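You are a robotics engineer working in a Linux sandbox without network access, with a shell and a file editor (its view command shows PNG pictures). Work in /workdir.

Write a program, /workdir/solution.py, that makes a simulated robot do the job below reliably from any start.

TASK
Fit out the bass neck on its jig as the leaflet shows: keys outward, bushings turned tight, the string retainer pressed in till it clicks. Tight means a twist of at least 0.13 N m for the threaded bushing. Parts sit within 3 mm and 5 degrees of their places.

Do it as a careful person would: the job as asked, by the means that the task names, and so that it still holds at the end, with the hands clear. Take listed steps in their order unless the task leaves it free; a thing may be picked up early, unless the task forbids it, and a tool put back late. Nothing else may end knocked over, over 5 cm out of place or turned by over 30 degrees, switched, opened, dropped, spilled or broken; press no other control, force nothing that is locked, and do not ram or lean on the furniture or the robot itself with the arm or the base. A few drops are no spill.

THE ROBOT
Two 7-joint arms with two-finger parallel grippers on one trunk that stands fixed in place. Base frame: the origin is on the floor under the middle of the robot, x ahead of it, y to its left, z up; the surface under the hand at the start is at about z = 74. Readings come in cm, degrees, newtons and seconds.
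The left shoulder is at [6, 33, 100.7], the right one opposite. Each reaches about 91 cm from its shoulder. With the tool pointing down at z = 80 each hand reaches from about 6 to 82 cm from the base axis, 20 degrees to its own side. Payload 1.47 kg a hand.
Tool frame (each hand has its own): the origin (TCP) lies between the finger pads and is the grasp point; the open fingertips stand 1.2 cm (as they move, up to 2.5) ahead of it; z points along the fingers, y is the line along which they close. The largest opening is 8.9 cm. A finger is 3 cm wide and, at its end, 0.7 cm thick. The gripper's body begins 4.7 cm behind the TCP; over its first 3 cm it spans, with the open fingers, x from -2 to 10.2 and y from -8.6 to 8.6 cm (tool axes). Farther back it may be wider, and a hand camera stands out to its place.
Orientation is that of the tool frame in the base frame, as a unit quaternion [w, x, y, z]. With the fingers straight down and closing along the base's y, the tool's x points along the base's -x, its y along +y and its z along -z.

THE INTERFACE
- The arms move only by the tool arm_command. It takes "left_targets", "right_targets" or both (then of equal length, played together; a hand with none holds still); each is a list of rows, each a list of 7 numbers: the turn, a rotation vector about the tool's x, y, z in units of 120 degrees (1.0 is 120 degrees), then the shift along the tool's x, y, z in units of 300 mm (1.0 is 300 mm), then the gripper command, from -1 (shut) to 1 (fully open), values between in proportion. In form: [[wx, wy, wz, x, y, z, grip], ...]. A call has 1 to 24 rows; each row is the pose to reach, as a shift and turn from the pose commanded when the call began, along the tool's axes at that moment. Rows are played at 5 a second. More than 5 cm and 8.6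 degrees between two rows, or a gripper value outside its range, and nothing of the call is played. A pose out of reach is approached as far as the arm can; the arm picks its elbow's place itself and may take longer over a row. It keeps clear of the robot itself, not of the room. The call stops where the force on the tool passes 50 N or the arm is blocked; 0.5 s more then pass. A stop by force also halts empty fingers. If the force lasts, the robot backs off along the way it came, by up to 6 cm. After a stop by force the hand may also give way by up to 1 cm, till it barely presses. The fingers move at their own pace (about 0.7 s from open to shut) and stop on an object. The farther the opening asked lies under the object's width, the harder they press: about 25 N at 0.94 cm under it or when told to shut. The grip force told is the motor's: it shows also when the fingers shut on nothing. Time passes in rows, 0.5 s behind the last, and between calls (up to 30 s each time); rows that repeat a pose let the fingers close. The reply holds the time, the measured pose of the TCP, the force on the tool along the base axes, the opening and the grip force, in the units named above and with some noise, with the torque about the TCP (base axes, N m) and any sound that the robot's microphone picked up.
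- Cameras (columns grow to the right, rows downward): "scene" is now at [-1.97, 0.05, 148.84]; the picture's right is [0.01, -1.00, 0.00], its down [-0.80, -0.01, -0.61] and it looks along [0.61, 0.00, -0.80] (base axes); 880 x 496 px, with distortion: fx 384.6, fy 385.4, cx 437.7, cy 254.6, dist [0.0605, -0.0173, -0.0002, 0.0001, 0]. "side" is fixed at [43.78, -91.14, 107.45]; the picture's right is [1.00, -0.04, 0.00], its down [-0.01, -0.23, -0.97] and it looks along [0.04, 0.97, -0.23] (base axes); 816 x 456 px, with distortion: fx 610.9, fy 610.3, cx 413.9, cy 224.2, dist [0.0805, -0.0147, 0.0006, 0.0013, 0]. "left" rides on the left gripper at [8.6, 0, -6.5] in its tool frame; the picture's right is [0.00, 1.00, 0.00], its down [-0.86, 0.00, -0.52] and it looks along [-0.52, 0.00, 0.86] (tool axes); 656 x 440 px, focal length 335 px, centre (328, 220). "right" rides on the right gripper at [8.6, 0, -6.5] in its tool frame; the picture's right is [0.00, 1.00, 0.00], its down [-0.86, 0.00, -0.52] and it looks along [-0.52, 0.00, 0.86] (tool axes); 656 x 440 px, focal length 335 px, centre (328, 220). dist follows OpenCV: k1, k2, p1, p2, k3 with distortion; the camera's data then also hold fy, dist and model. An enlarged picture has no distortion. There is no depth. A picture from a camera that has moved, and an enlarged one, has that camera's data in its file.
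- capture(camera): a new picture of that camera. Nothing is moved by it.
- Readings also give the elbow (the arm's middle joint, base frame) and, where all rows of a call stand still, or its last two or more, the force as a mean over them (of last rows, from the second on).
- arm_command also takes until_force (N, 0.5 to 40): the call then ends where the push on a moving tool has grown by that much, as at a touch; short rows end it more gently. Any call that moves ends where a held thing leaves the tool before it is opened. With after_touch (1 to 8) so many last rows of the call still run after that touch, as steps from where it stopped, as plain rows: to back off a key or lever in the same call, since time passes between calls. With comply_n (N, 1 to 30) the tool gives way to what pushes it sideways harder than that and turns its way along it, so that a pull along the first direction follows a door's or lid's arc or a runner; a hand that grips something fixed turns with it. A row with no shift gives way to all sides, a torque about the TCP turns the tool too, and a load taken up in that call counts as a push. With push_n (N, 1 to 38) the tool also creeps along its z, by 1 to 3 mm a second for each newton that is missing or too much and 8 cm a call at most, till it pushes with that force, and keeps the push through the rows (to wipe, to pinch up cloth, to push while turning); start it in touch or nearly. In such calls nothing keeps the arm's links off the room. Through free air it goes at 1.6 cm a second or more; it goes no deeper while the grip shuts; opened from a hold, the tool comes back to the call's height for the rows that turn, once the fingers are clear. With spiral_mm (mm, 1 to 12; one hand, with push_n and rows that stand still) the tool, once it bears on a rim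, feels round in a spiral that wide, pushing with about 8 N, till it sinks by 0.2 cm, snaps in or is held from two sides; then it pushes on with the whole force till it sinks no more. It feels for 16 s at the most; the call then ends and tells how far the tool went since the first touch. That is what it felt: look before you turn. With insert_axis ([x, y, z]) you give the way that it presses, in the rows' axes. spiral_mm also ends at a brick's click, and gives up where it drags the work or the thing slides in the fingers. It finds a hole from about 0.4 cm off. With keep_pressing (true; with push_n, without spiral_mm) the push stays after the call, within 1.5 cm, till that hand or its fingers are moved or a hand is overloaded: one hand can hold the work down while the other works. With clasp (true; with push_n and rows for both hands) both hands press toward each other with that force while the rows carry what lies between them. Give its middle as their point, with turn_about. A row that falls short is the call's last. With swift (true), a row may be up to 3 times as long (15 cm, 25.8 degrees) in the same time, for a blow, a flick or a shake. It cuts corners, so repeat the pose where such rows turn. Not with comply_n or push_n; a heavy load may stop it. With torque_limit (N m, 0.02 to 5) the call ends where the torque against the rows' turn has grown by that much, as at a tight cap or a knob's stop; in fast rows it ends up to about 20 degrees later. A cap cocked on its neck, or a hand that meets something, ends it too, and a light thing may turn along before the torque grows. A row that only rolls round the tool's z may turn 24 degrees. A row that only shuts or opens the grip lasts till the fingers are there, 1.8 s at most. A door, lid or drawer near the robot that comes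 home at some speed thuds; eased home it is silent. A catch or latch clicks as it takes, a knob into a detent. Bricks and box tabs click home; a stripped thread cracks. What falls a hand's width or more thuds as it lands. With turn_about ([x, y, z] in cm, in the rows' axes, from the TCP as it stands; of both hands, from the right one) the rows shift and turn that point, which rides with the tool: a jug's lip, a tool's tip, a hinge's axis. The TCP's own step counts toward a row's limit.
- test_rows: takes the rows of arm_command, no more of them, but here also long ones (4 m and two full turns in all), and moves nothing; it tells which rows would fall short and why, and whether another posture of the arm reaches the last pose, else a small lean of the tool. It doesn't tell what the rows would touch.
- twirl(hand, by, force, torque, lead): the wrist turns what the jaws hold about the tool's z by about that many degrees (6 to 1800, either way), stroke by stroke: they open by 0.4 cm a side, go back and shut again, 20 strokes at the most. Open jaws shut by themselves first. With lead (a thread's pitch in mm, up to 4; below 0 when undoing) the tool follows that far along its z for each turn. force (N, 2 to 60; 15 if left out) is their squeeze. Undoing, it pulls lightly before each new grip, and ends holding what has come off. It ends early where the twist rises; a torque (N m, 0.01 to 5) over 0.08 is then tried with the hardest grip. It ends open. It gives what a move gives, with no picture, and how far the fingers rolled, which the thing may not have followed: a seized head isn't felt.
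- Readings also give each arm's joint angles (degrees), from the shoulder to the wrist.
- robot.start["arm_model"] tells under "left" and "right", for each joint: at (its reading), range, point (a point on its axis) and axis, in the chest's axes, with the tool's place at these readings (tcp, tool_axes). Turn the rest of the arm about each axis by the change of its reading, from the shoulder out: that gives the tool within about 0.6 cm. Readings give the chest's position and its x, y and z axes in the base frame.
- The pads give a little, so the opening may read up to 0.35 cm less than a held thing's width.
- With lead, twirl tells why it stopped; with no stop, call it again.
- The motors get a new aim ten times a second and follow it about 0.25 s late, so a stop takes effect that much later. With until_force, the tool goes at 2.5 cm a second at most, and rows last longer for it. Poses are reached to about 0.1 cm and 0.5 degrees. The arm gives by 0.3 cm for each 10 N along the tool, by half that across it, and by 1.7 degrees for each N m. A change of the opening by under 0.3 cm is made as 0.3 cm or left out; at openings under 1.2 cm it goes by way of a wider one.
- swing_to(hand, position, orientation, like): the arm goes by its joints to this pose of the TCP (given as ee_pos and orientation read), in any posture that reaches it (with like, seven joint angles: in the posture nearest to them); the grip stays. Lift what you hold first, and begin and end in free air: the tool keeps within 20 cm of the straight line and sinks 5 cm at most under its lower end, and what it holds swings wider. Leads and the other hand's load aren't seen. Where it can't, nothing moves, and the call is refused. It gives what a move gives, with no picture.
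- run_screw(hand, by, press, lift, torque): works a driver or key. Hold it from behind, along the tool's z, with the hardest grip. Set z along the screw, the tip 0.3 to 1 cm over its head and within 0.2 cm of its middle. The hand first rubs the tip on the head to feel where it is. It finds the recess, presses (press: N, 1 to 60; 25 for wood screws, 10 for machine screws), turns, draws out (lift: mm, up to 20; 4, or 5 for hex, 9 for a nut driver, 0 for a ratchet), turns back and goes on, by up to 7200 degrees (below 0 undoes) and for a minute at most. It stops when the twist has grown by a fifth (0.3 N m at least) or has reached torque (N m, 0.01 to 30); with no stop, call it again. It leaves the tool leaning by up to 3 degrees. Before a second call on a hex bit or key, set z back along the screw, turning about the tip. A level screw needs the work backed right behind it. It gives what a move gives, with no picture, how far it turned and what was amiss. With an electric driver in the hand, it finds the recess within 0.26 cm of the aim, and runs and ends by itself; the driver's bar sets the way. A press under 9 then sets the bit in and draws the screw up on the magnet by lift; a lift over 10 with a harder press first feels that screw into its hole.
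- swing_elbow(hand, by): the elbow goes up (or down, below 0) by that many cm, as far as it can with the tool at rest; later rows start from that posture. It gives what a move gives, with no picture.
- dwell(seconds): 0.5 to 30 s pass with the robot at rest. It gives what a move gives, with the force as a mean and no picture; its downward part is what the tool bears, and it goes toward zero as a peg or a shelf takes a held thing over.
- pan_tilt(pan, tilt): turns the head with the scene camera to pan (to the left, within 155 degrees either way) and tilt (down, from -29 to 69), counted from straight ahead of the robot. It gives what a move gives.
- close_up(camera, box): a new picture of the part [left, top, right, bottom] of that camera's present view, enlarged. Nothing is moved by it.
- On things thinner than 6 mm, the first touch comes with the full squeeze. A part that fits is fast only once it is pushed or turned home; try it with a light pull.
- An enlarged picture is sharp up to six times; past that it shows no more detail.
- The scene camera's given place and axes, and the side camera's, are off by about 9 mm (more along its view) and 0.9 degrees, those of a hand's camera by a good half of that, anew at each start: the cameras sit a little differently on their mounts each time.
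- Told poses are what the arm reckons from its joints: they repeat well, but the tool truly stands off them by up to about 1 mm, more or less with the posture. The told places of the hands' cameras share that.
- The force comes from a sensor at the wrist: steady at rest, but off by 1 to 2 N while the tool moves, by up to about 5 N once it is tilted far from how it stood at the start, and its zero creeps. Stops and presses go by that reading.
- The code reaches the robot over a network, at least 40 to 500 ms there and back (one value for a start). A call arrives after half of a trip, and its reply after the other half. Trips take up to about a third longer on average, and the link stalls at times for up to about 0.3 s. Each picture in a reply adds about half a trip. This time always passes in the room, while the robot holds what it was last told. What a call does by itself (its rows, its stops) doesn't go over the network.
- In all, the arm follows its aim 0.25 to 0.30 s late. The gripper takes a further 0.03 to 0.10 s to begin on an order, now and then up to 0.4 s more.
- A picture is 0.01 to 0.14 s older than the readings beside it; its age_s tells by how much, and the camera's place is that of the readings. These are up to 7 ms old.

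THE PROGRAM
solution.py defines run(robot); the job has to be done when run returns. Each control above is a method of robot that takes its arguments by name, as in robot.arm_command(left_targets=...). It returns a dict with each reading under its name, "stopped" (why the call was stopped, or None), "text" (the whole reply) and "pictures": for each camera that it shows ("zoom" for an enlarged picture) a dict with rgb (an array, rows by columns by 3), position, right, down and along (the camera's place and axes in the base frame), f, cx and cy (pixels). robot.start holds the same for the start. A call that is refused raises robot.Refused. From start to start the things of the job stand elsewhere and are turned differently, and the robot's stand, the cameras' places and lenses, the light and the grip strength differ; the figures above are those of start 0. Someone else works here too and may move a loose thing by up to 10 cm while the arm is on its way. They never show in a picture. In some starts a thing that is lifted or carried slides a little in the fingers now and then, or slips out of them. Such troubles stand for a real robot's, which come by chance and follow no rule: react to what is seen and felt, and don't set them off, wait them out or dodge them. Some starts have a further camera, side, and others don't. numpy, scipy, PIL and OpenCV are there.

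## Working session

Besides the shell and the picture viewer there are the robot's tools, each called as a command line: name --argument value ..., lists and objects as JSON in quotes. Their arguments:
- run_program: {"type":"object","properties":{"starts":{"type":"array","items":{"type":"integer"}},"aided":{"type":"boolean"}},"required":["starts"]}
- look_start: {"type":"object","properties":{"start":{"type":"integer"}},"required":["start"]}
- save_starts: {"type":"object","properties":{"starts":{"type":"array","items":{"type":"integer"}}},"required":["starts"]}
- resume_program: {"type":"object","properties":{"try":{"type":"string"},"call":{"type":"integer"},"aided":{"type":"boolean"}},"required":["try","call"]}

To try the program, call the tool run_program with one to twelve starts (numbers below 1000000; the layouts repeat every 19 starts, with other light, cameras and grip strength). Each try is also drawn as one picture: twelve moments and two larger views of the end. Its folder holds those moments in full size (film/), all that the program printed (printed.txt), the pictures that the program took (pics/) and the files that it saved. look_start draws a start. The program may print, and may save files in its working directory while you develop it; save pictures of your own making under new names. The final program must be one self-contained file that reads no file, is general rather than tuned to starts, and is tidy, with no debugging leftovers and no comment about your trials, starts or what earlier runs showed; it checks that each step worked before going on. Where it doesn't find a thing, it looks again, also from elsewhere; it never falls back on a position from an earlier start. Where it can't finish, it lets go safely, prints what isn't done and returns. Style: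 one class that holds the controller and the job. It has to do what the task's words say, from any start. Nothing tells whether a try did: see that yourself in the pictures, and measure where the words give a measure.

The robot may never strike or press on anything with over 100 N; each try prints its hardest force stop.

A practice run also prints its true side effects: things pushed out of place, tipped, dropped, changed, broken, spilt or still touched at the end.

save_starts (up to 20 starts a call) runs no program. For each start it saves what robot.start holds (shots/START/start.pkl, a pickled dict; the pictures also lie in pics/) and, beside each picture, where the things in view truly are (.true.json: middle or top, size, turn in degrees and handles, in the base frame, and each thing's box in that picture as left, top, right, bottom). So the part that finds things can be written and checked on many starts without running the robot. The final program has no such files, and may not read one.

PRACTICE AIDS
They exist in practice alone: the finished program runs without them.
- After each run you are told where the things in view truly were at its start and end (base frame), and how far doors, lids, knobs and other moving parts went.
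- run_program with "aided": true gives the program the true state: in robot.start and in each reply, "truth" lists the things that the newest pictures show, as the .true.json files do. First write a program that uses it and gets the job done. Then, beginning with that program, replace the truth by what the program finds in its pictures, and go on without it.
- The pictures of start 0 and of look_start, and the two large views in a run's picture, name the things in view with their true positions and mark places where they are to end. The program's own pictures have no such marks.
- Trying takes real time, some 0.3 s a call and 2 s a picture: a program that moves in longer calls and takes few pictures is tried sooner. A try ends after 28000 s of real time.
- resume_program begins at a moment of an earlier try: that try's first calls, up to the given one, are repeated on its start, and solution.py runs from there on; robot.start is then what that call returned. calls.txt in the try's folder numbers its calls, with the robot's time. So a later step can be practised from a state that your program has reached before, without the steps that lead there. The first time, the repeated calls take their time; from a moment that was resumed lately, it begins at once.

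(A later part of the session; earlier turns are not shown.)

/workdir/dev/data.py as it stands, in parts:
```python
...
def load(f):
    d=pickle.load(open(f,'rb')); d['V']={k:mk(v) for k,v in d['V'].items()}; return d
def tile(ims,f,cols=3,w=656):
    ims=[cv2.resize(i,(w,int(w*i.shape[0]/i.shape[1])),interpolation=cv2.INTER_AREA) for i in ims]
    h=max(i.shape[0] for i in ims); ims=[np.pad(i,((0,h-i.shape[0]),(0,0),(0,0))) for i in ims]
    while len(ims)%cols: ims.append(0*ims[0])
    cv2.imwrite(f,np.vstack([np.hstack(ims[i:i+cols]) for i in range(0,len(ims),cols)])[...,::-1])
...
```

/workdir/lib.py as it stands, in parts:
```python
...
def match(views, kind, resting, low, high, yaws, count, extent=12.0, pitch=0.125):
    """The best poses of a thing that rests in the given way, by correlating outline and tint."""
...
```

run_program --starts '[0,3,5,9,14,18]' --aided true

```text
start 0: the program ran to its end; ended at 1453 s after 505 calls; force stops 0; side effects: none; picture: runs/022_start0/film.png
truly, at the start (base frame, cm): machine head middle [61.9, 34.4, 76.4], turned -137.0 degrees; machine head middle [63.5, 19.8, 76.4], turned -17.0 degrees; machine head middle [44.7, 5.8, 76.4], turned 143.0 degrees; machine head middle [39.4, 27.0, 76.4], turned -82.0 degrees; bass neck middle [69.1, -11.1, 75.0], turned -92.0 degrees; bone nut middle [46.7, 12.8, 74.6], turned -101.0 degrees; threaded bushing middle [37.8, -20.2, 74.8], turned 78.0 degrees; threaded bushing middle [48.6, -16.7, 74.8], turned -25.0 degrees; threaded bushing middle [47.4, -6.8, 74.8], turned 141.0 degrees; threaded bushing middle [38.5, -2.5, 74.8], turned -157.0 degrees; string retainer middle [50.7, -32.2, 74.8], turned -6.0 degrees; bushing board middle [43.3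, -22.5, 74.9], turned -90.0 degrees; power lead middle [47.5, -46.2, 74.2]; power plug middle [58.7, -44.1, 74.5], turned 90.0 degrees; burnt valve middle [45.8, 54.0, 79.2], turned -90.0 degrees
truly, at the end (base frame, cm): machine head middle [60.9, 13.5, 77.6], turned 89.0 degrees; machine head middle [60.9, 18.5, 77.6], turned 89.0 degrees; machine head middle [51.7, 13.6, 77.6], turned -91.0 degrees; machine head middle [51.7, 18.6, 77.6], turned -91.0 degrees; bass neck middle [56.4, -2.2, 77.6], turned -90.0 degrees; bone nut middle [56.4, 8.8, 78.7], turned -90.0 degrees; threaded bushing middle [58.8, 13.5, 78.0], turned 72.0 degrees; threaded bushing middle [53.8, 13.5, 78.0], turned 13.0 degrees; threaded bushing middle [58.8, 18.5, 78.0], turned 133.0 degrees; threaded bushing middle [53.8, 18.5, 78.0], turned -167.0 degrees; string retainer middle [56.4, 11.1, 78.1], turned 165.0 degrees; burnt valve middle [45.8, 54.0, 79.2], turned -90.0 degrees; power lead middle [47.5, -46.2, 74.2]; valve holder middle [45.8, 54.0, 74.9], turned -90.0 degrees; patch lead middle [47.3, -54.7, 74.3]; power lead middle [47.5, -63.4, 74.2]
real 1611s head 3: the head is not properly in the fingers|bushing 2: the bushing is not properly in the fingers|nut: the nut is not properly in the fingers|retainer: the retainer is not properly in the fingers|The neck is fitted out.

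start 3: the program ran to its end; ended at 2103 s after 619 calls; force stops 0; side effects: none; picture: runs/022_start3/film.png
truly, at the start (base frame, cm): machine head middle [55.3, 0.5, 76.4], turned -168.0 degrees; machine head middle [51.8, 12.9, 76.4], turned -158.0 degrees; machine head middle [55.1, 27.9, 76.4], turned -173.0 degrees; machine head middle [47.6, -11.4, 76.4], turned 22.0 degrees; bass neck middle [74.4, -9.9, 75.0], turned -86.0 degrees; bone nut middle [46.9, 19.2, 74.6], turned -6.0 degrees; threaded bushing middle [61.7, -38.9, 74.8], turned 164.0 degrees; threaded bushing middle [53.4, -11.0, 74.8], turned 10.0 degrees; threaded bushing middle [45.9, 6.9, 74.8], turned -126.0 degrees; threaded bushing middle [53.8, -25.0, 74.8], turned 168.0 degrees; string retainer middle [42.8, -24.7, 74.8], turned -176.0 degrees; bushing board middle [48.3, -27.5, 74.9], turned -90.0 degrees; burnt valve middle [50.8, 49.0, 79.2], turned -90.0 degrees; power lead middle [52.5, -51.2, 74.2]
truly, at the end (base frame, cm): machine head middle [56.7, 8.5, 77.6], turned -90.0 degrees; machine head middle [56.7, 13.5, 77.6], turned -90.0 degrees; machine head middle [66.8, 13.8, 77.2], turned 94.0 degrees; machine head middle [66.4, 8.5, 77.4], turned 90.0 degrees; bass neck middle [72.3, -8.0, 75.8], turned -86.0 degrees; bone nut middle [46.9, 19.2, 74.6], turned -6.0 degrees; threaded bushing middle [61.7, -38.9, 74.8], turned 164.0 degrees; threaded bushing middle [53.4, -11.0, 74.8], turned 10.0 degrees; threaded bushing middle [45.9, 6.9, 74.8], turned -126.0 degrees; threaded bushing middle [53.8, -25.0, 74.8], turned 168.0 degrees; string retainer middle [42.8, -24.7, 74.8], turned -176.0 degrees; burnt valve middle [50.8, 49.0, 79.2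], turned -90.0 degrees; valve holder middle [50.8, 49.0, 74.9], turned -90.0 degrees; power lead middle [52.5, -51.2, 74.2]; bushing board middle [48.3, -27.5, 74.9], turned -90.0 degrees; patch lead middle [52.3, -59.7, 74.3]
real 3218s nd can get at the head|head 2: neither hand can get at the head|head 2: neither hand can get at the head|head 2: neither hand can get at the head|head 2: neither hand can get at the head|head 2: neither hand can get at the head|head 2: neither hand can get at the head|head 2: neither hand can get at the head|Not done: head 2, head 4, neck, bushing 1, tightening 1, bushing 2, tightening 2, bushing

start 5: the program ran to its end; ended at 1502 s after 496 calls; force stops 0; side effects: none; picture: runs/022_start5/film.png
truly, at the start (base frame, cm): machine head middle [50.3, -6.4, 76.4], turned 18.0 degrees; machine head middle [41.4, 14.9, 76.4], turned 116.0 degrees; machine head middle [63.1, -4.6, 76.4], turned 156.0 degrees; machine head middle [48.7, 7.3, 76.4], turned -71.0 degrees; bass neck middle [74.6, 8.4, 75.0], turned 96.0 degrees; bone nut middle [40.2, 5.5, 74.6], turned -152.0 degrees; threaded bushing middle [38.3, -6.3, 74.8], turned -3.0 degrees; threaded bushing middle [63.7, -24.2, 74.8], turned -96.0 degrees; threaded bushing middle [38.2, -31.6, 74.8], turned 101.0 degrees; threaded bushing middle [58.2, -33.3, 74.8], turned 30.0 degrees; string retainer middle [36.9, -17.7, 74.8], turned 126.0 degrees; bushing board middle [43.3, -22.5, 74.9], turned -90.0 degrees; power lead middle [47.5, -46.2, 74.2]; power plug middle [58.7, -44.1, 74.5], turned 90.0 degrees; power plug middle [58.7, -48.3, 74.5], turned 90.0 degrees; patch lead middle [47.3, -54.7, 74.3]
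truly, at the end (base frame, cm): machine head middle [51.4, 13.5, 77.4], turned -91.0 degrees; machine head middle [60.9, 18.5, 77.6], turned 90.0 degrees; machine head middle [60.9, 13.5, 77.6], turned 90.0 degrees; machine head middle [51.7, 18.5, 77.6], turned -90.0 degrees; bass neck middle [69.8, -2.5, 75.0], turned -90.0 degrees; bone nut middle [40.2, 5.5, 74.6], turned -152.0 degrees; threaded bushing middle [38.3, -6.3, 74.8], turned -3.0 degrees; threaded bushing middle [63.7, -24.2, 74.8], turned -96.0 degrees; threaded bushing middle [38.2, -31.6, 74.8], turned 101.0 degrees; threaded bushing middle [58.2, -33.3, 74.8], turned 30.0 degrees; string retainer middle [36.9, -17.7, 74.8], turned 126.0 degrees; burnt valve middle [45.8, 54.0, 79.2], turned -90.0 degrees; power lead middle [47.5, -46.2, 74.2]; valve holder middle [45.8, 54.0, 74.9], turned -90.0 degrees; patch lead middle [47.3, -54.7, 74.3]; power lead middle [47.5, -63.4, 74.2]
real 2805s d 3: neither hand can get at the head|head 3: neither hand can get at the head|head 3: no head was found|head 3: neither hand can get at the head|head 3: neither hand can get at the head|head 3: neither hand can get at the head|head 3: neither hand can get at the head|head 3: neither hand can get at the head|Not done: head 3, neck, bushing 1, tightening 1, bushing 2, tightening 2, bushing 3, tight

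start 9: the program ran to its end; ended at 1529 s after 549 calls; force stops 0; side effects: none; picture: runs/022_start9/film.png
truly, at the start (base frame, cm): machine head middle [40.6, 21.0, 76.4], turned 91.0 degrees; machine head middle [35.3, 31.8, 76.4], turned -71.0 degrees; machine head middle [35.6, 2.1, 76.4], turned -2.0 degrees; machine head middle [41.6, 14.3, 76.4], turned -99.0 degrees; bass neck middle [67.2, 0.2, 75.0], turned -90.0 degrees; bone nut middle [45.3, -20.2, 74.6], turned 21.0 degrees; threaded bushing middle [43.8, -5.3, 74.8], turned 49.0 degrees; threaded bushing middle [58.7, -36.2, 74.8], turned -169.0 degrees; threaded bushing middle [57.5, -16.6, 74.8], turned -36.0 degrees; threaded bushing middle [35.5, -6.1, 74.8], turned -49.0 degrees; string retainer middle [41.9, -10.9, 74.8], turned -90.0 degrees; bushing board middle [38.3, -27.5, 74.9], turned -90.0 degrees; power plug middle [53.7, -49.1, 74.5], turned 90.0 degrees; power lead middle [42.5, -51.2, 74.2]
truly, at the end (base frame, cm): machine head middle [55.9, 13.5, 77.6], turned 90.0 degrees; machine head middle [55.9, 8.5, 77.6], turned 90.0 degrees; machine head middle [46.7, 8.5, 77.6], turned -90.0 degrees; machine head middle [46.7, 13.5, 77.6], turned -90.0 degrees; bass neck middle [51.4, -7.2, 77.6], turned -90.0 degrees; bone nut middle [45.3, -20.2, 74.6], turned 21.0 degrees; threaded bushing middle [48.8, 13.5, 78.0], turned 73.0 degrees; threaded bushing middle [58.7, -36.2, 74.8], turned -169.0 degrees; threaded bushing middle [43.8, 5.5, 74.9], turned 84.0 degrees; threaded bushing middle [53.8, 13.5, 78.0], turned -47.0 degrees; string retainer middle [41.9, -10.9, 74.8], turned -90.0 degrees; burnt valve middle [40.8, 49.0, 79.2], turned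 -90.0 degrees; valve holder middle [40.8, 49.0, 74.9], turned -90.0 degrees; power lead middle [42.5, -51.2, 74.2]; patch lead middle [42.3, -59.7, 74.3]; bushing board middle [38.3, -27.5, 74.9], turned -90.0 degrees
real 1499s shing 3: neither hand can get at the bushing|bushing 3: neither hand can get at the bushing|bushing 3: neither hand can get at the bushing|bushing 3: neither hand can get at the bushing|bushing 3: neither hand can get at the bushing|bushing 3: neither hand can get at the bushing|bushing 3: neither hand can get at the bushing|Not done: bushing 3, tightening 3, bushing 4, tightening 4, nut, retainer

start 14: the program ran to its end; ended at 1582 s after 521 calls; force stops 0; side effects: none; picture: runs/022_start14/film.png
truly, at the start (base frame, cm): machine head middle [58.3, 37.5, 76.4], turned 147.0 degrees; machine head middle [49.9, -6.2, 76.4], turned -158.0 degrees; machine head middle [48.6, 24.3, 76.4], turned -74.0 degrees; machine head middle [67.4, 32.0, 76.4], turned 143.0 degrees; bass neck middle [76.1, -2.8, 75.0], turned -83.0 degrees; bone nut middle [53.0, -26.0, 74.6], turned 177.0 degrees; threaded bushing middle [57.9, -34.5, 74.8], turned 21.0 degrees; threaded bushing middle [43.7, -17.0, 74.8], turned 20.0 degrees; threaded bushing middle [54.6, 5.5, 74.8], turned 169.0 degrees; threaded bushing middle [41.5, -25.3, 74.8], turned -155.0 degrees; string retainer middle [52.8, 9.3, 74.8], turned -13.0 degrees; bushing board middle [48.3, -22.5, 74.9], turned -90.0 degrees; burnt valve middle [50.8, 54.0, 79.2], turned -90.0 degrees; valve holder middle [50.8, 54.0, 74.9], turned -90.0 degrees; scrap tray middle [65.3, 50.5, 75.5], turned -90.0 degrees; power lead middle [52.5, -46.2, 74.2]
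truly, at the end (base frame, cm): machine head middle [65.9, 13.4, 77.6], turned 89.0 degrees; machine head middle [56.7, 13.5, 77.6], turned -91.0 degrees; machine head middle [56.7, 18.5, 77.6], turned -90.0 degrees; machine head middle [65.9, 18.5, 77.6], turned 89.0 degrees; bass neck middle [61.4, -2.2, 77.6], turned -90.0 degrees; bone nut middle [61.4, 8.8, 78.7], turned -90.0 degrees; threaded bushing middle [63.8, 13.5, 78.0], turned 73.0 degrees; threaded bushing middle [63.8, 18.5, 78.0], turned 13.0 degrees; threaded bushing middle [58.8, 18.5, 78.0], turned 134.0 degrees; threaded bushing middle [58.8, 13.5, 78.0], turned -107.0 degrees; string retainer middle [61.3, 11.1, 78.1], turned -12.0 degrees; burnt valve middle [50.8, 54.0, 79.2], turned -90.0 degrees; valve holder middle [50.8, 54.0, 74.9], turned -90.0 degrees; power lead middle [52.5, -46.2, 74.2]; patch lead middle [52.3, -54.8, 74.3]; power lead middle [52.5, -63.4, 74.2]
real 1634s head 3: the head is not properly in the fingers|bushing 2: the bushing is not properly in the fingers|nut: the nut is not properly in the fingers|nut: the left hand cannot reach [60.  8. 72.]|retainer: the retainer is not properly in the fingers|The neck is fitted out.

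start 18: the program ran to its end; ended at 1763 s after 558 calls; force stops 0; side effects: none; picture: runs/022_start18/film.png
truly, at the start (base frame, cm): machine head middle [32.8, 11.3, 76.4], turned 156.0 degrees; machine head middle [36.5, 29.5, 76.4], turned -155.0 degrees; machine head middle [39.0, 13.3, 76.4], turned -177.0 degrees; machine head middle [38.1, 2.5, 76.4], turned -26.0 degrees; bass neck middle [66.6, -3.0, 75.0], turned -85.0 degrees; bone nut middle [44.2, -8.5, 74.6], turned -18.0 degrees; threaded bushing middle [33.6, -23.9, 74.8], turned 33.0 degrees; threaded bushing middle [47.0, -29.8, 74.8], turned 72.0 degrees; threaded bushing middle [36.1, -7.3, 74.8], turned -69.0 degrees; threaded bushing middle [44.5, -20.8, 74.8], turned 55.0 degrees; string retainer middle [48.8, -34.9, 74.8], turned -120.0 degrees; bushing board middle [38.3, -22.5, 74.9], turned -90.0 degrees; power lead middle [42.5, -46.2, 74.2]; power plug middle [53.7, -44.1, 74.5], turned 90.0 degrees; power plug middle [53.7, -48.3, 74.5], turned 90.0 degrees; patch lead middle [42.3, -54.7, 74.3]
truly, at the end (base frame, cm): machine head middle [55.9, 13.5, 77.6], turned 89.0 degrees; machine head middle [55.9, 18.5, 77.6], turned 90.0 degrees; machine head middle [46.7, 18.5, 77.6], turned -91.0 degrees; machine head middle [46.7, 13.5, 77.6], turned -90.0 degrees; bass neck middle [51.4, -2.2, 77.6], turned -90.0 degrees; bone nut middle [51.4, 8.8, 78.7], turned 90.0 degrees; threaded bushing middle [48.8, 13.5, 78.0], turned 73.0 degrees; threaded bushing middle [53.8, 13.5, 78.0], turned 134.0 degrees; threaded bushing middle [48.8, 18.5, 78.0], turned -47.0 degrees; threaded bushing middle [53.8, 18.5, 78.0], turned 76.0 degrees; string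 retainer middle [51.3, 11.1, 78.1], turned -163.0 degrees; burnt valve middle [40.8, 54.0, 79.2], turned -90.0 degrees; power lead middle [42.5, -46.2, 74.2]; valve holder middle [40.8, 54.0, 74.9], turned -90.0 degrees; patch lead middle [42.3, -54.7, 74.3]; power lead middle [42.5, -63.4, 74.2]
real 1892s head 3: the head is not properly in the fingers|bushing 2: the bushing is not properly in the fingers|nut: the nut is not properly in the fingers|nut: the nut has moved|nut: the nut has moved|retainer: the retainer is not properly in the fingers|The neck is fitted out.
```

```bash
cd /workdir; for s in 3 5 9; do echo "#### $s"; ./lg 22:$s "DROPPED" 170 | grep -v "^#\|fit inspect\|== survey\|sight_held\|fit insert\|things\|check_seated\|fit take\|-> lower" | awk '!s[substr($0,1,28)]++ || /DROPPED|plan/' | head -24; done
```

```text
#### 3
 DROPPED neck at [65.32 -8.23 89.66] [('bass n', [72.3, -8.0, 75.8], -86.0, 14)]
neck: the neck is not properly in the fingers
== fit_neck () call 123
neck: a head is out of its seat
== fit_head ((-2.5, 2.5),) call 140
 best inspect head [164, 166] sup 0.16 ev -63 [83.68 -2.11 75.43] yaw 82.6 tilt 102 d [ -1.65 -6.15 4.22 117.81 2.9 8.42]
 best fit_anyhow head [164, 166, 168] sup 0.30 ev -49 [83.71 -4.62 77.73] yaw 86.5 tilt 101 d [ -3.16 -0.97 -0.04 -1.4 -60.49 -169.13]
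 best inspect head [170, 172] sup 0.54 ev 4 [67.26 10.55 75.19] yaw 94.4 tilt 90 d [-0.39 1.4 -0.14 0 -4.38 0 ]
 best fit_anyhow head [170, 172, 174] sup 0.38 ev -20 [66.98 9.99 75.56] yaw 174.6 tilt 91 d [-0.31 -0.37 0.14 3.49 4.94 92.22]
 best inspect head [177, 179] sup 0.09 ev -65 [82.41 -4.67 78.32] yaw -89.9 tilt 140 d [ -0.59 -3.32 2.83 0 -115.61 137.77]
 best fit_anyhow head [177, 179, 181] sup 0.54 ev 11 [85.78 -7.86 70.21] yaw 1.5 tilt 81 d [ -5.28 -6.7 10.58 -48.82 -40.41 -71.16]
 best inspect head [184, 186] sup 0.49 ev -2 [67.32 6.98 75.49] yaw 179.0 tilt 90 d [-0.09 -0.3 -0.07 4.68 4.68 89.91]
 best fit_anyhow head [184, 186, 188] sup 0.40 ev -15 [67.2 7.19 75.21] yaw -178.7 tilt 88 d [ 0.25 -0.01 -0.1 3.95 1.69 86.91]
 best inspect head [191, 193] sup 0.24 ev -44 [84.92 -6.85 75.79] yaw 173.1 tilt 106 d [ 0.91 -0.2 3.14 -31.49 22.2 90.81]
 best fit_anyhow head [191, 193, 195] sup 0.31 ev -42 [85.14 -8.19 76.47] yaw -152.0 tilt 88 d [ -3.36 -0.69 1.84 -5.08 77.7 159.98]
head 2: neither hand can get at the head
 best inspect head [220, 222] sup 0.25 ev -45 [84.97 3.27 75.79] yaw 170.4 tilt 106 d [ -0.6 -0.07 3.26 -33.39 20.42 92.22]
 best fit_anyhow head [220, 222, 224] sup 0.53 ev 7 [86.04 2.81 74.67] yaw 171.8 tilt 80 d [ -2.73 -3.92 7.1 -55.42 30.35 58.31]
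 best inspect head [226, 228] sup 0.34 ev -20 [69.28 2.5 75.49] yaw -4.8 tilt 90 d [ 1.4 -0.91 1.35 9.78 0 0 ]
 best fit_anyhow head [226, 228, 230] sup 0.38 ev -19 [70.57 4.01 75.51] yaw 94.7 tilt 89 d [ -0.1 -0.31 0.03 4.22 -2.97 -86.09]
 best inspect head [233, 235] sup 0.24 ev -41 [84.88 -8.12 75.19] yaw -90.4 tilt 90 d [ 1.76 -0.61 3.57 0.63 -75.99 -162.96]
 best fit_anyhow head [233, 235, 237] sup 0.38 ev -27 [84.87 -8.62 79.19] yaw 1.8 tilt 83 d [ -1.66 0.85 -0.41 -45.46 -43.59 -83.81]
 best inspect head [240, 242] sup 0.37 ev -15 [73.22 3.93 74. ] yaw -106.2 tilt 0 d [ -2.89 0.28 1.61 -84.57 57.93 -84.57]
 best fit_anyhow head [240, 242, 244] sup 0.39 ev -22 [72.68 4.65 76.59] yaw 3.5 tilt 102 d [ -3.2 0.76 2.77 63.63 -78.24 57.38]
#### 5
 DROPPED neck at [51.12 0.15 88.8 ] [('bass n', [49.4, 0.6, 77.0], 103.0, 4)]
neck: the neck is not properly in the fingers
== fit_neck () call 140
 best inspect neck [165, 167] sup 0.43 ev -31 [ 53.31 -17.32 78.3 ] yaw 103.1 tilt 0 d [-0.19 0 0. 0 0. -1.86]
 best fit_anyhow neck [165, 167, 169] sup 0.65 ev 117 [ 53.48 -16.98 77.3 ] yaw 103.0 tilt 4 d [ 0.28 -0.17 -1. 1.1 4.33 1.01]
 plan neck move left w 4.8 o 6.8 lean 10 roll 1 to [69.69 16.13 74. ] tilt 0 1.5s
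 best inspect neck [172, 174] sup 0.77 ev 185 [ 53.2 -17.58 77.47] yaw 102.6 tilt 5 d [-0.04 0.42 -0.01 0 0 0.04]
 plan neck move left w 4.8 o 6.8 lean 10 roll 1 to [69.69 16.13 74. ] tilt 0 2.4s
neck: a head is out of its seat
== fit_head ((2.5, -2.5),) call 190
 best inspect head [214, 216] sup 0.16 ev -44 [74.08 13.48 74. ] yaw -67.2 tilt 0 d [ -1.96 -7.09 5.31 -32.11 -159.01 -57.88]
 best fit_anyhow head [214, 216, 218] sup 0.47 ev -3 [73.97 12.77 74.56] yaw 171.1 tilt 82 d [ 3.22 -3.52 7.57 -40.78 -47.61 -67.61]
head 3: neither hand can get at the head
 best inspect head [242, 244] sup 0.19 ev -40 [74.13 13.66 74. ] yaw -69.8 tilt 0 d [ -1.91 -7.05 5.34 -28.6 -160.44 -58.4 ]
 best fit_anyhow head [242, 244, 246] sup 0.52 ev 2 [73.9 12.84 74.12] yaw 169.6 tilt 80 d [ 3.41 -3.75 7.95 -38.63 -53.61 -75.86]
 best inspect head [270, 272] sup 0.19 ev -40 [74.07 13.27 74. ] yaw -67.2 tilt 0 d [ -2.04 -7.1 5.3 -32.05 -159.04 -57.88]
 best fit_anyhow head [270, 272, 274] sup 0.46 ev -3 [73.84 12.79 73.9 ] yaw 169.7 tilt 82 d [ 2.46 -3.75 8.24 -37.36 -51.73 -75.81]
 best inspect head [298, 300] sup 0.22 ev -37 [74.13 13.31 74. ] yaw -66.1 tilt 0 d [ -1.76 -7.05 5.34 -33.57 -158.39 -57.65]
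 best fit_anyhow head [298, 300, 302] sup 0.39 ev -14 [74.14 17.99 74.44] yaw 6.1 tilt 86 d [ 3.13 -8.8 3.29 105.01 98.41 -47.99]
 best inspect head [326, 328] sup 0.32 ev -23 [65.54 14.35 75.19] yaw 92.3 tilt 90 d [ 1.95 -0.1 0.41 10.74 -14.39 -89.67]
 best fit_anyhow head [326, 328, 330] sup 0.24 ev -31 [66.35 14.25 77.62] yaw 93.4 tilt 136 d [ 1.55 -5.34 2.05 -3.65 0.73 -2.48]
 best inspect head [332, 334] sup 0.28 ev -43 [81.27 0.33 75.49] yaw 171.7 tilt 90 d [ 1.73 -4. 2.17 91.89 98.34 -37.44]
 best fit_anyhow head [332, 334, 336] sup 0.38 ev -29 [82.71 4.84 76.24] yaw -152.6 tilt 89 d [ 0.22 -0.65 4. 1.2 76.2 161.26]
 best inspect head [338, 340] sup 0.27 ev -25 [66.96 18.02 74. ] yaw -101.6 tilt 0 d [ -2.24 1.06 -1.34 -102.5 63.33 -77.24]
#### 9
 DROPPED neck at [51.3 -6.39 88.58] [('bass n', [51.3, -7.2, 77.6], -90.0, 0)]
neck: the neck is not properly in the fingers
== fit_neck () call 197
 best inspect neck [221, 223] sup 0.41 ev -28 [51.52 11.3 75.4 ] yaw -90.5 tilt 0 d [-0.09 -0.11 0 0. 0 -0.46]
 best fit_anyhow neck [221, 223, 225] sup 0.56 ev 35 [51.48 10.8 76.91] yaw -90.8 tilt 6 d [-0.24 0.26 1.51 -5.3 1.62 -0.87]
 plan neck move left w 4.8 o 6.8 lean 0 roll 0 to [64.77 10.91 74. ] tilt 0 0.3s
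 best inspect neck [227, 229] sup 0.83 ev 121 [51.26 10.87 76.71] yaw -90.4 tilt 0 d [ 0.09 -0.19 0 0 0 0.06]
 plan neck move left w 4.8 o 6.8 lean 0 roll 0 to [64.77 10.91 74. ] tilt 0 0.3s
== fit_neck () call 238
 best inspect neck [262, 264] sup 0.40 ev -32 [51.45 11.24 75.4 ] yaw -90.9 tilt 0 d [-0.03 -0.05 0 0. 0 -0.85]
 best fit_anyhow neck [262, 264, 266] sup 0.63 ev 81 [51.33 10.89 76.75] yaw -91.3 tilt 5 d [-0.21 -0.03 1.35 -5.1 0.34 1.72]
 plan neck move left w 4.8 o 6.8 lean 0 roll 0 to [64.77 10.91 74. ] tilt 0 0.2s
 best inspect neck [268, 270] sup 0.82 ev 117 [51.17 10.87 76.67] yaw -90.7 tilt 0 d [ 0.1 -0.25 0 0 0 0.1 ]
 plan neck move left w 4.8 o 6.8 lean 0 roll 0 to [64.77 10.91 74. ] tilt 0 0.1s
 plan neck fit left w 4.8 o 6.8 lean 0 roll 0 to [51.27 10.97 76.6 ] tilt 0 0.0s
 best inspect neck [287, 289] sup 0.82 ev 132 [64.72 11. 74. ] yaw -90.3 tilt 0 d [-0.09 -0.05 0 0. 0 -0.02]
 plan neck fit left w 4.8 o 6.8 lean 0 roll 0 to [51.27 10.97 76.6 ] tilt 0 0.0s
 -> press -0.01
== start_bushing (1,) call 308
 plan bushing fit left w 1.7 o 2.7 lean 0 roll 0 to [48.78 13.48 77.22] tilt 0 0.1s
 best inspect bushing [311, 313] sup 0.93 ev 41 [43.7 -5.3 74. ] yaw -11.2 tilt 0 d [ 0.09 -0.06 0 0. 0 -61.2 ]
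 plan bushing fit left w 1.7 o 2.7 lean 0 roll 0 to [48.78 13.48 77.22] tilt 0 0.1s
== tighten_bushing (1,) call 324
 {'fingers rolled': 1120.0, 'strokes': 7}
```

```bash
cd /workdir && ./lg 22:9 "DROPPED bush" 190 | grep -v "^#\|fit inspect\|== survey\|sight_held\|fit insert\|check_seated\|fit take\|-> lower" | head -14; grep -h "check_seated" runs/022_start[35]/log.txt | tail -8 | cut -c1-170; ./lg 22:9 "DROPPED neck" 190 | sed '/== start_bush/,$d' | grep "^#\|neck:" | head -12; cd dev; cat ov.py | head -30; python3 - <<'E'
from data import *
ims=[]
for r,pat in ((3,'f140_head_0'),(5,'f190_head_0')):
    d=pickle.load(open('../runs/022_start%d/%s.pkl'%(r,pat),'rb'))
    for n in d['views']: ims.append(pickle.load(open('../runs/022_start%d/v%03d.pkl'%(r,n),'rb'))['rgb'])
fs=sorted(glob.glob('../runs/022_start9/f*_bushing_0.pkl')); d=pickle.load(open(fs[-1],'rb'))
for n in d['views'][:2]: ims.append(pickle.load(open('../runs/022_start9/v%03d.pkl'%n,'rb'))['rgb'])
tile(ims,'/tmp/a.png',2,560)
E
```

```text
 DROPPED bushing at [48.75 8.46 88.1 ] [('thread', [48.8, 13.5, 78.0], 73.0, 0), ('thread', [58.7, -36.2, 74.8], -169.0, 0), ('thread', [43.8, 5.5, 74.9], 84.0, 67), ('thread', [53.8, 13.5, 
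bushing 3: the bushing is not properly in the fingers
== start_bushing (3,) call 384
 things [('board', [38.3, -27.5], 90), ('bushing', [58.6, -36.1], 10), ('bushing', [43.7, 5.4], 30), ('nut', [45.2, -20.2], 20), ('retainer', [41.7, -10.4], 0)]
 plan bushing fit left w 1.7 o 2.7 lean 0 roll 0 to [48.76 8.48 77.22] tilt 0 0.1s
 best inspect bushing [398, 400] sup 0.45 ev -5 [43.05 5.57 74.59] yaw -6.0 tilt 63 d [ -0.51 0.46 0.59 19.78 60.83 -32.27]
 best fit_anyhow bushing [398, 400, 402] sup 0.93 ev 65 [42.99 5.57 74.47] yaw 6.7 tilt 67 d [ 0.65 0.19 1.13 -14.18 -114.11 30. ]
 best fit_anyhow bushing [398, 400, 402] sup 0.93 ev 65 [42.99 5.57 74.47] yaw 6.7 tilt 67 d [-0.6 0 0 0 -0.01 0 ]
bushing 3: neither hand can get at the bushing
== start_bushing (3,) call 402
 things [('board', [38.3, -27.5], 90), ('bushing', [58.6, -36.1], 10), ('bushing', [43.7, 5.4], 30), ('nut', [45.2, -20.2], 20), ('retainer', [41.7, -10.4], 0)]
 plan bushing fit left w 1.7 o 2.7 lean 0 roll 0 to [48.76 8.48 77.22] tilt 0 0.1s
 best inspect bushing [416, 418] sup 0.47 ev -3 [43.06 5.53 74.59] yaw -4.3 tilt 63 d [ -0.52 0.42 0.59 18.84 61.03 -30.74]
 best fit_anyhow bushing [416, 418, 420] sup 0.93 ev 65 [43. 5.57 74.48] yaw 6.7 tilt 67 d [ 0.76 0.21 1.12 -14.26 -114.13 30. ]
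   fit check_seated head [123, 125] sup 0.84 ev 50 [53.68 18.63 75.22] yaw -89.1 tilt 1 d [-0.01 -0.01  0.02 -0.06 -0.75  0.81]
   fit check_seated head [123, 125] sup 0.82 ev 61 [58.63 18.64 75.18] yaw 90.1 tilt 0 d [ 0.02  0.06 -0.02  0.37  0.21  0.03]
   fit check_seated head [123, 125] sup 0.82 ev 65 [53.65 13.66 75.2 ] yaw -89.4 tilt 0 d [-0.04 -0.04 -0.   -0.27  0.29  0.54]
   fit check_seated head [123, 125] sup 0.83 ev 70 [58.72 13.6  75.15] yaw 90.0 tilt 0 d [-0.03 -0.03 -0.05  0.19  0.09 -0.04]
   fit check_seated head [188, 190] sup 0.83 ev 69 [53.73 18.6  75.23] yaw -90.1 tilt 0 d [ 0.02  0.04  0.03 -0.24 -0.06 -0.18]
   fit check_seated head [188, 190] sup 0.83 ev 72 [58.66 18.62 75.2 ] yaw 90.1 tilt 0 d [-0.    0.03  0.    0.24  0.09  0.08]
   fit check_seated head [188, 190] sup 0.54 ev 8 [53.82 13.54 75.39] yaw -88.5 tilt 5 d [ 0.08  0.13  0.19  4.12 -3.39  1.28]
   fit check_seated head [188, 190] sup 0.82 ev 69 [58.74 13.58 75.18] yaw 90.1 tilt 0 d [-0.05 -0.05 -0.02  0.2   0.07  0.01]
neck: the neck is not properly in the fingers
#197 325s call2<grip l n=2 [51.29 -6.4 88.58] yaw 90.0 tilt 0.7 w 0.99 F [-0.1, -0.4, 0.0] 
#231 436s call2<move l n=3 [51.06 -6.52 83.15] yaw 89.7 tilt 0.7 w 6.81 F [-0.2, -0.3, -0.1] 
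#233 439s call2<move l n=3 {'uf': 5} [51.23 -6.54 79.12] yaw 89.8 tilt 0.7 w 6.81 F [-0.3, -0.4, 0.1] 
#234 440s call2<grip l n=2 [51.23 -6.52 79.14] yaw 89.6 tilt 0.3 w 4.76 F [-0.5, -0.1, 0.0] 
#235 442s call2<move l n=3 [51.29 -6.5 80.33] yaw 89.6 tilt 0.4 w 4.76 F [-0.4, -0.2, -3.5] 
#236 443s call2<move l n=11 [54.13 -6.59 85.4 ] yaw 89.4 tilt 0.4 w 0.00 F [-0.5, -0.5, -0.2] r4 the held thing left the tool
neck: the neck is not properly in the fingers
#237 444s call2<grip l n=2 [54.15 -6.59 85.4 ] yaw 89.5 tilt 0.3 w 0.99 F [-0.3, -0.4, 0.0] 
#238 446s call2<move l n=2 [54.19 -6.61 88.1 ] yaw 89.5 tilt 0.3 w 0.99 F [-0.5, -0.6, -0.1] 
#272 554s call2<move l n=3 [50.93 -6.54 83.08] yaw 89.2 tilt 0.5 w 6.81 F [-0.5, -0.4, -0.1] 
#274 557s call2<move l n=3 {'uf': 5} [50.98 -6.52 79.02] yaw 89.2 tilt 0.5 w 6.81 F [-0.5, -0.4, -0.1] 
# ov.py rundir out cols w item...   item = fit file prefix (f045_head_0) or view (v045)
from data import *
R=sys.argv[1]; R=R if '/' in R else glob.glob('/workdir/runs/%03d_start%s'%(int(R.split(':')[0]),R.split(':')[1] if ':' in R else '*'))[0]
ims=[]
for it in sys.argv[4:]:
    for f in sorted(glob.glob(R+'/'+it+'*.pkl')):
        d=pickle.load(open(f,'rb'))
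        if it[0]=='v': im=d['rgb'].copy()
        else:
            v=mk(pickle.load(open(R+'/v%03d.pkl'%d['views'][-1],'rb'))); im=draw(v,d['kind'],d['T'],others=d['others'])
        cv2.putText(im,f.split('/')[-1][:-4],(4,16),0,.55,(255,255,0)); ims.append(im)
tile(ims,'/tmp/a.png',int(sys.argv[2]),int(sys.argv[3]))
```

View /tmp/a.png

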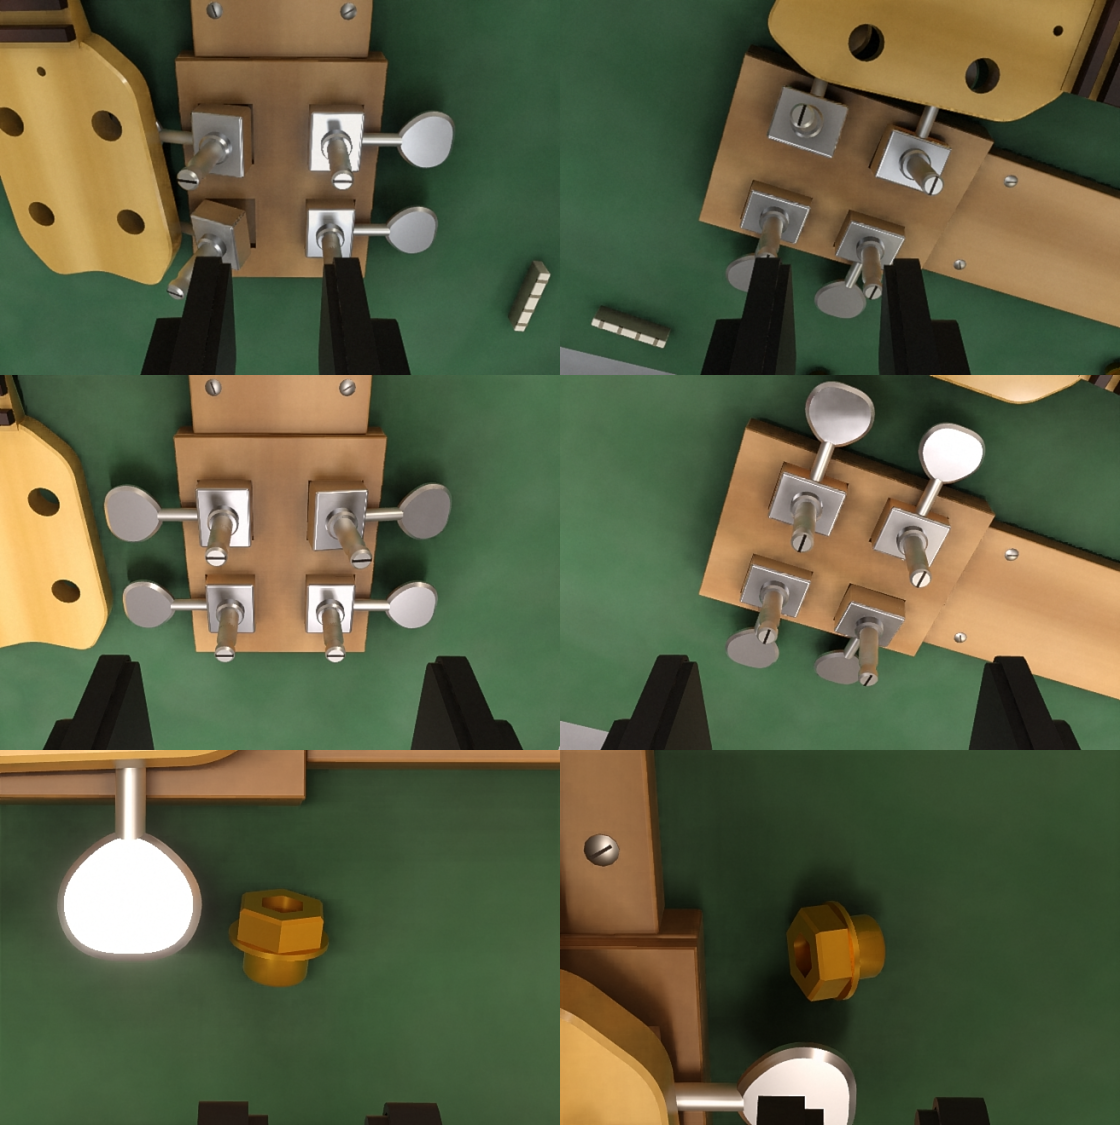

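```bash
cd /workdir && python3 - <<'E'
import glob,re,collections
D=collections.defaultdict(list)
for f in glob.glob('runs/01[7]_*/log.txt')+glob.glob('runs/02[012]_*/log.txt'):
    last=None
    for l in open(f):
        m=re.match(r'\s+(best|fit) (inspect|fit_anyhow) (\w+) .* sup (\S+)',l)
        if m: last=(m.group(3),max(float(m.group(4)),last[1] if last and 'best inspect' not in l else 0))
        m=re.match(r'\s+fit take (\w+) .* sup (\S+)',l)
        if m and last and float(m.group(2))>.45: D[last[0]].append(last[1]); D[last[0]+' take'].append(float(m.group(2))); last=None
for k,v in sorted(D.items()): print(k,len(v),sorted(v)[:9])
E
for s in 0 14 18; do echo "#### $s"; ./lg 22:$s "DROPPED" 150 | grep "DROPPED\|plan \|anyhow\|^[a-z].*: " | sed "s/DROPPED \([a-z]*\) at \(\[[^]]*\]\).*/DROPPED \1 \2/" | awk '!s[$0]++' | grep -v "fit left w [01].[0-9] o [0-9.]* lean 0 roll 0"; done | cut -c1-130
```

```text
bushing 117 [0.86, 0.87, 0.87, 0.88, 0.88, 0.88, 0.88, 0.88, 0.88]
bushing take 117 [0.88, 0.88, 0.88, 0.89, 0.89, 0.9, 0.9, 0.91, 0.91]
head 97 [0.74, 0.75, 0.77, 0.77, 0.78, 0.78, 0.78, 0.78, 0.78]
head take 97 [0.65, 0.68, 0.69, 0.72, 0.74, 0.74, 0.76, 0.76, 0.77]
neck 28 [0.73, 0.74, 0.76, 0.77, 0.77, 0.79, 0.79, 0.8, 0.8]
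neck take 28 [0.58, 0.59, 0.63, 0.66, 0.67, 0.67, 0.67, 0.68, 0.68]
nut 35 [0.85, 0.87, 0.87, 0.87, 0.88, 0.94, 0.96, 0.97, 0.97]
nut take 35 [0.7, 0.87, 0.87, 0.88, 0.89, 0.93, 0.95, 0.95, 0.96]
retainer 25 [0.74, 0.75, 0.77, 0.79, 0.8, 0.81, 0.82, 0.84, 0.85]
retainer take 25 [0.85, 0.92, 0.94, 0.94, 0.95, 0.95, 0.95, 0.96, 0.96]
#### 0
 DROPPED head [53.24 13.01 84.39]
head 3: the head is not properly in the fingers
 plan neck fit right w 4.8 o 6.8 lean 0 roll 0 to [56.29 16. 76.6 ] tilt 0 0.0s
 DROPPED bushing [57.86 16.41 87.82]
bushing 2: the bushing is not properly in the fingers
 best fit_anyhow bushing [279, 281, 283] sup 0.89 ev 57 [56.08 12.47 77.89] yaw 28.1 tilt 0 d [ 0.07 -0.06 -0.89 -12.67 -179.41 -0
 best fit_anyhow bushing [279, 281, 283] sup 0.90 ev 59 [56.08 12.47 77.89] yaw 28.2 tilt 0 d [-0.6 0 0 -0.02 0.01 0.13]
 DROPPED nut [56.34 8.69 86.36]
nut: the nut is not properly in the fingers
 plan nut give right w 4.4 o 5.4 lean 0 roll 0 to [50.23 3.82 74.3 ] tilt 90 0.0s
 plan retainer give right w 0.4 o 1.4 lean 0 roll 0 to [ 50.32 -32.12 74.4 ] tilt 180 0.2s
 plan retainer give right w 0.4 o 1.6 lean 0 roll 0 to [ 50.15 -32.19 74.8 ] tilt 90 0.0s
 DROPPED retainer [ 48.08 -10.88 84.47]
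retainer: the retainer is not properly in the fingers
 plan retainer give right w 0.4 o 1.4 lean 0 roll 0 to [46.45 -8.5 74.4 ] tilt 180 0.3s
 plan retainer move left w 1.6 o 2.1 lean 2 roll 0 to [41.32 1.98 74.8 ] tilt 90 0.5s
 plan retainer give right w 0.4 o 1.6 lean 0 roll 0 to [41.32 1.98 74.8 ] tilt 90 0.0s
 plan retainer give right w 0.4 o 1.6 lean 0 roll 0 to [41.38 1.94 74.8 ] tilt 90 0.0s
#### 14
 DROPPED head [58.8 13.52 84.55]
head 3: the head is not properly in the fingers
 plan neck fit left w 4.8 o 6.8 lean 40 roll 0 to [61.28 16.04 76.6 ] tilt 0 2.8s
 plan neck fit left w 4.8 o 6.8 lean 40 roll 0 to [61.28 16.04 76.6 ] tilt 0 2.4s
 DROPPED bushing [62.66 16.41 87.15]
bushing 2: the bushing is not properly in the fingers
 best fit_anyhow bushing [230, 232, 234] sup 0.92 ev 61 [60.52 12.99 77.84] yaw 28.4 tilt 0 d [ 0.05 -0.02 2.06 -13.18 -179.28 0.4
 best fit_anyhow bushing [230, 232, 234] sup 0.92 ev 61 [60.52 12.99 77.84] yaw 28.4 tilt 0 d [-0.6 0 0 0 0 0 ]
 plan bushing fit left w 1.7 o 2.7 lean 0 roll -0 to [63.78 18.54 77.22] tilt 0 0.1s
 plan bushing move right w 1.7 o 2.7 lean 0 roll 0 to [46.27 2.05 74. ] tilt 0 1.2s
 plan bushing move right w 1.7 o 2.7 lean 0 roll 0 to [46.27 2.05 74. ] tilt 0 1.3s
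 plan nut move right w 0.6 o 1.8 lean 0 roll 0 to [46.27 2.05 74. ] tilt 0 0.6s
 plan nut move right w 0.6 o 1.8 lean 0 roll 0 to [46.27 2.05 74. ] tilt 0 0.8s
 DROPPED nut [61.33 8.81 85.92]
nut: the nut is not properly in the fingers
 plan nut give right w 4.4 o 5.4 lean 0 roll 0 to [61.23 8.83 79.5 ] tilt 180 0.1s
 plan nut give right w 4.4 o 5.4 lean 0 roll 0 to [61.21 8.87 79.5 ] tilt 180 0.1s
nut: the left hand cannot reach [60. 8. 72.]
 plan retainer give right w 0.4 o 1.4 lean 0 roll 0 to [52.25 9.35 74.4 ] tilt 180 0.4s
 plan retainer give right w 0.4 o 1.1 lean 0 roll 0 to [52.23 9.42 74.8 ] tilt 90 0.1s
 DROPPED retainer [51.29 -5.18 84.87]
retainer: the retainer is not properly in the fingers
 plan retainer give right w 0.4 o 1.4 lean 0 roll 0 to [51.25 5.35 74.4 ] tilt 180 0.1s
 plan retainer move left w 1.6 o 2.6 lean 2 roll 0 to [46.27 2.05 74.8 ] tilt 90 0.2s
 plan retainer give right w 0.4 o 1.6 lean 0 roll 0 to [46.27 2.05 74.8 ] tilt 90 0.0s
 plan retainer give right w 0.4 o 1.6 lean 0 roll 0 to [46.33 2.14 74.8 ] tilt 90 0.0s
#### 18
 DROPPED head [47.65 12.66 84.41]
head 3: the head is not properly in the fingers
 best fit_anyhow head [112, 114, 116] sup 0.43 ev -17 [45.9 10.75 74.07] yaw -81.9 tilt 4 d [ 2.27 -6.84 5.43 -13.3 -170.09 -56.58
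 best fit_anyhow head [112, 114, 116] sup 0.51 ev 3 [46.12 10.86 74.7 ] yaw -79.9 tilt 20 d [-0.64 0.26 0.62 16.23 -1.25 0.9 ]
 best fit_anyhow head [112, 114, 116] sup 0.87 ev 88 [46.03 10.87 75.38] yaw -78.8 tilt 22 d [-0.57 0.14 0.67 2.31 0.49 0.8 ]
 best fit_anyhow head [112, 114, 116] sup 0.87 ev 88 [46.03 10.87 75.38] yaw -78.8 tilt 22 d [-0.6 0 0 0. 0 0 ]
 plan head fit left w 0.9 o 2.3 lean 2 roll -1 to [48.7 13.57 75.2 ] tilt 0 0.0s
 plan head fit left w 0.9 o 2.3 lean 2 roll -1 to [48.7 13.57 75.2 ] tilt 0 0.1s
 plan neck fit left w 4.8 o 6.8 lean 0 roll 0 to [51.2 16.07 76.6 ] tilt 0 0.0s
 DROPPED bushing [53.68 18.63 87.47]
bushing 2: the bushing is not properly in the fingers
 best fit_anyhow bushing [239, 241, 243] sup 0.90 ev 54 [53.2 17.22 77.85] yaw 32.9 tilt 0 d [ -0.07 0.09 2.05 -20.21 -178.62 -0.1
 best fit_anyhow bushing [239, 241, 243] sup 0.90 ev 54 [53.2 17.22 77.85] yaw 32.9 tilt 0 d [-0.6 0 0 0 0. 0 ]
 plan bushing fit left w 1.7 o 2.7 lean 0 roll -0 to [53.7 18.58 77.22] tilt 0 0.1s
 plan bushing move right w 1.7 o 2.7 lean 0 roll 0 to [36.22 2.05 74. ] tilt 0 1.8s
 plan bushing move right w 1.7 o 2.7 lean 0 roll 0 to [36.22 2.05 74. ] tilt 0 1.9s
 DROPPED nut [50.32 6.73 86.06]
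nut: the nut is not properly in the fingers
 plan nut give right w 4.4 o 5.4 lean 0 roll 0 to [49.28 4.34 79.5 ] tilt 180 0.0s
 plan nut give right w 4.4 o 5.4 lean 0 roll 0 to [49.49 4.21 79.5 ] tilt 180 0.0s
nut: the nut has moved
 plan nut give right w 4.4 o 5.4 lean 0 roll 0 to [49.3 4.32 79.5 ] tilt 180 0.0s
 plan nut give right w 4.4 o 5.4 lean 0 roll 0 to [49.5 4.21 79.5 ] tilt 180 0.0s
 plan nut move left w 0.6 o 1.8 lean 0 roll -0 to [36.22 2.05 75.2 ] tilt 180 1.4s
 plan nut move left w 0.6 o 1.8 lean 0 roll -0 to [36.22 2.05 75.2 ] tilt 180 1.3s
 plan nut give right w 4.4 o 5.4 lean 0 roll 0 to [36.22 2.05 75.2 ] tilt 180 0.0s
 plan retainer give right w 0.4 o 1.4 lean 0 roll 0 to [ 49.12 -34.44 74.4 ] tilt 180 0.1s
 plan retainer move right w 1.6 o 2.6 lean 0 roll 0 to [36.22 2.05 74.8 ] tilt 90 0.3s
 plan retainer give right w 0.4 o 1.6 lean 0 roll 0 to [36.22 2.05 74.8 ] tilt 90 0.0s
 plan retainer give right w 0.4 o 1.6 lean 0 roll 0 to [36.29 1.98 74.8 ] tilt 90 0.0s
 DROPPED retainer [44.94 -5.17 85.8 ]
retainer: the retainer is not properly in the fingers
 plan retainer give right w 0.4 o 1.4 lean 0 roll 0 to [43.74 -0.81 74.4 ] tilt 180 0.1s
 plan retainer give right w 0.4 o 1.1 lean 0 roll 0 to [43.79 -0.85 74.8 ] tilt 90 0.0s
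```

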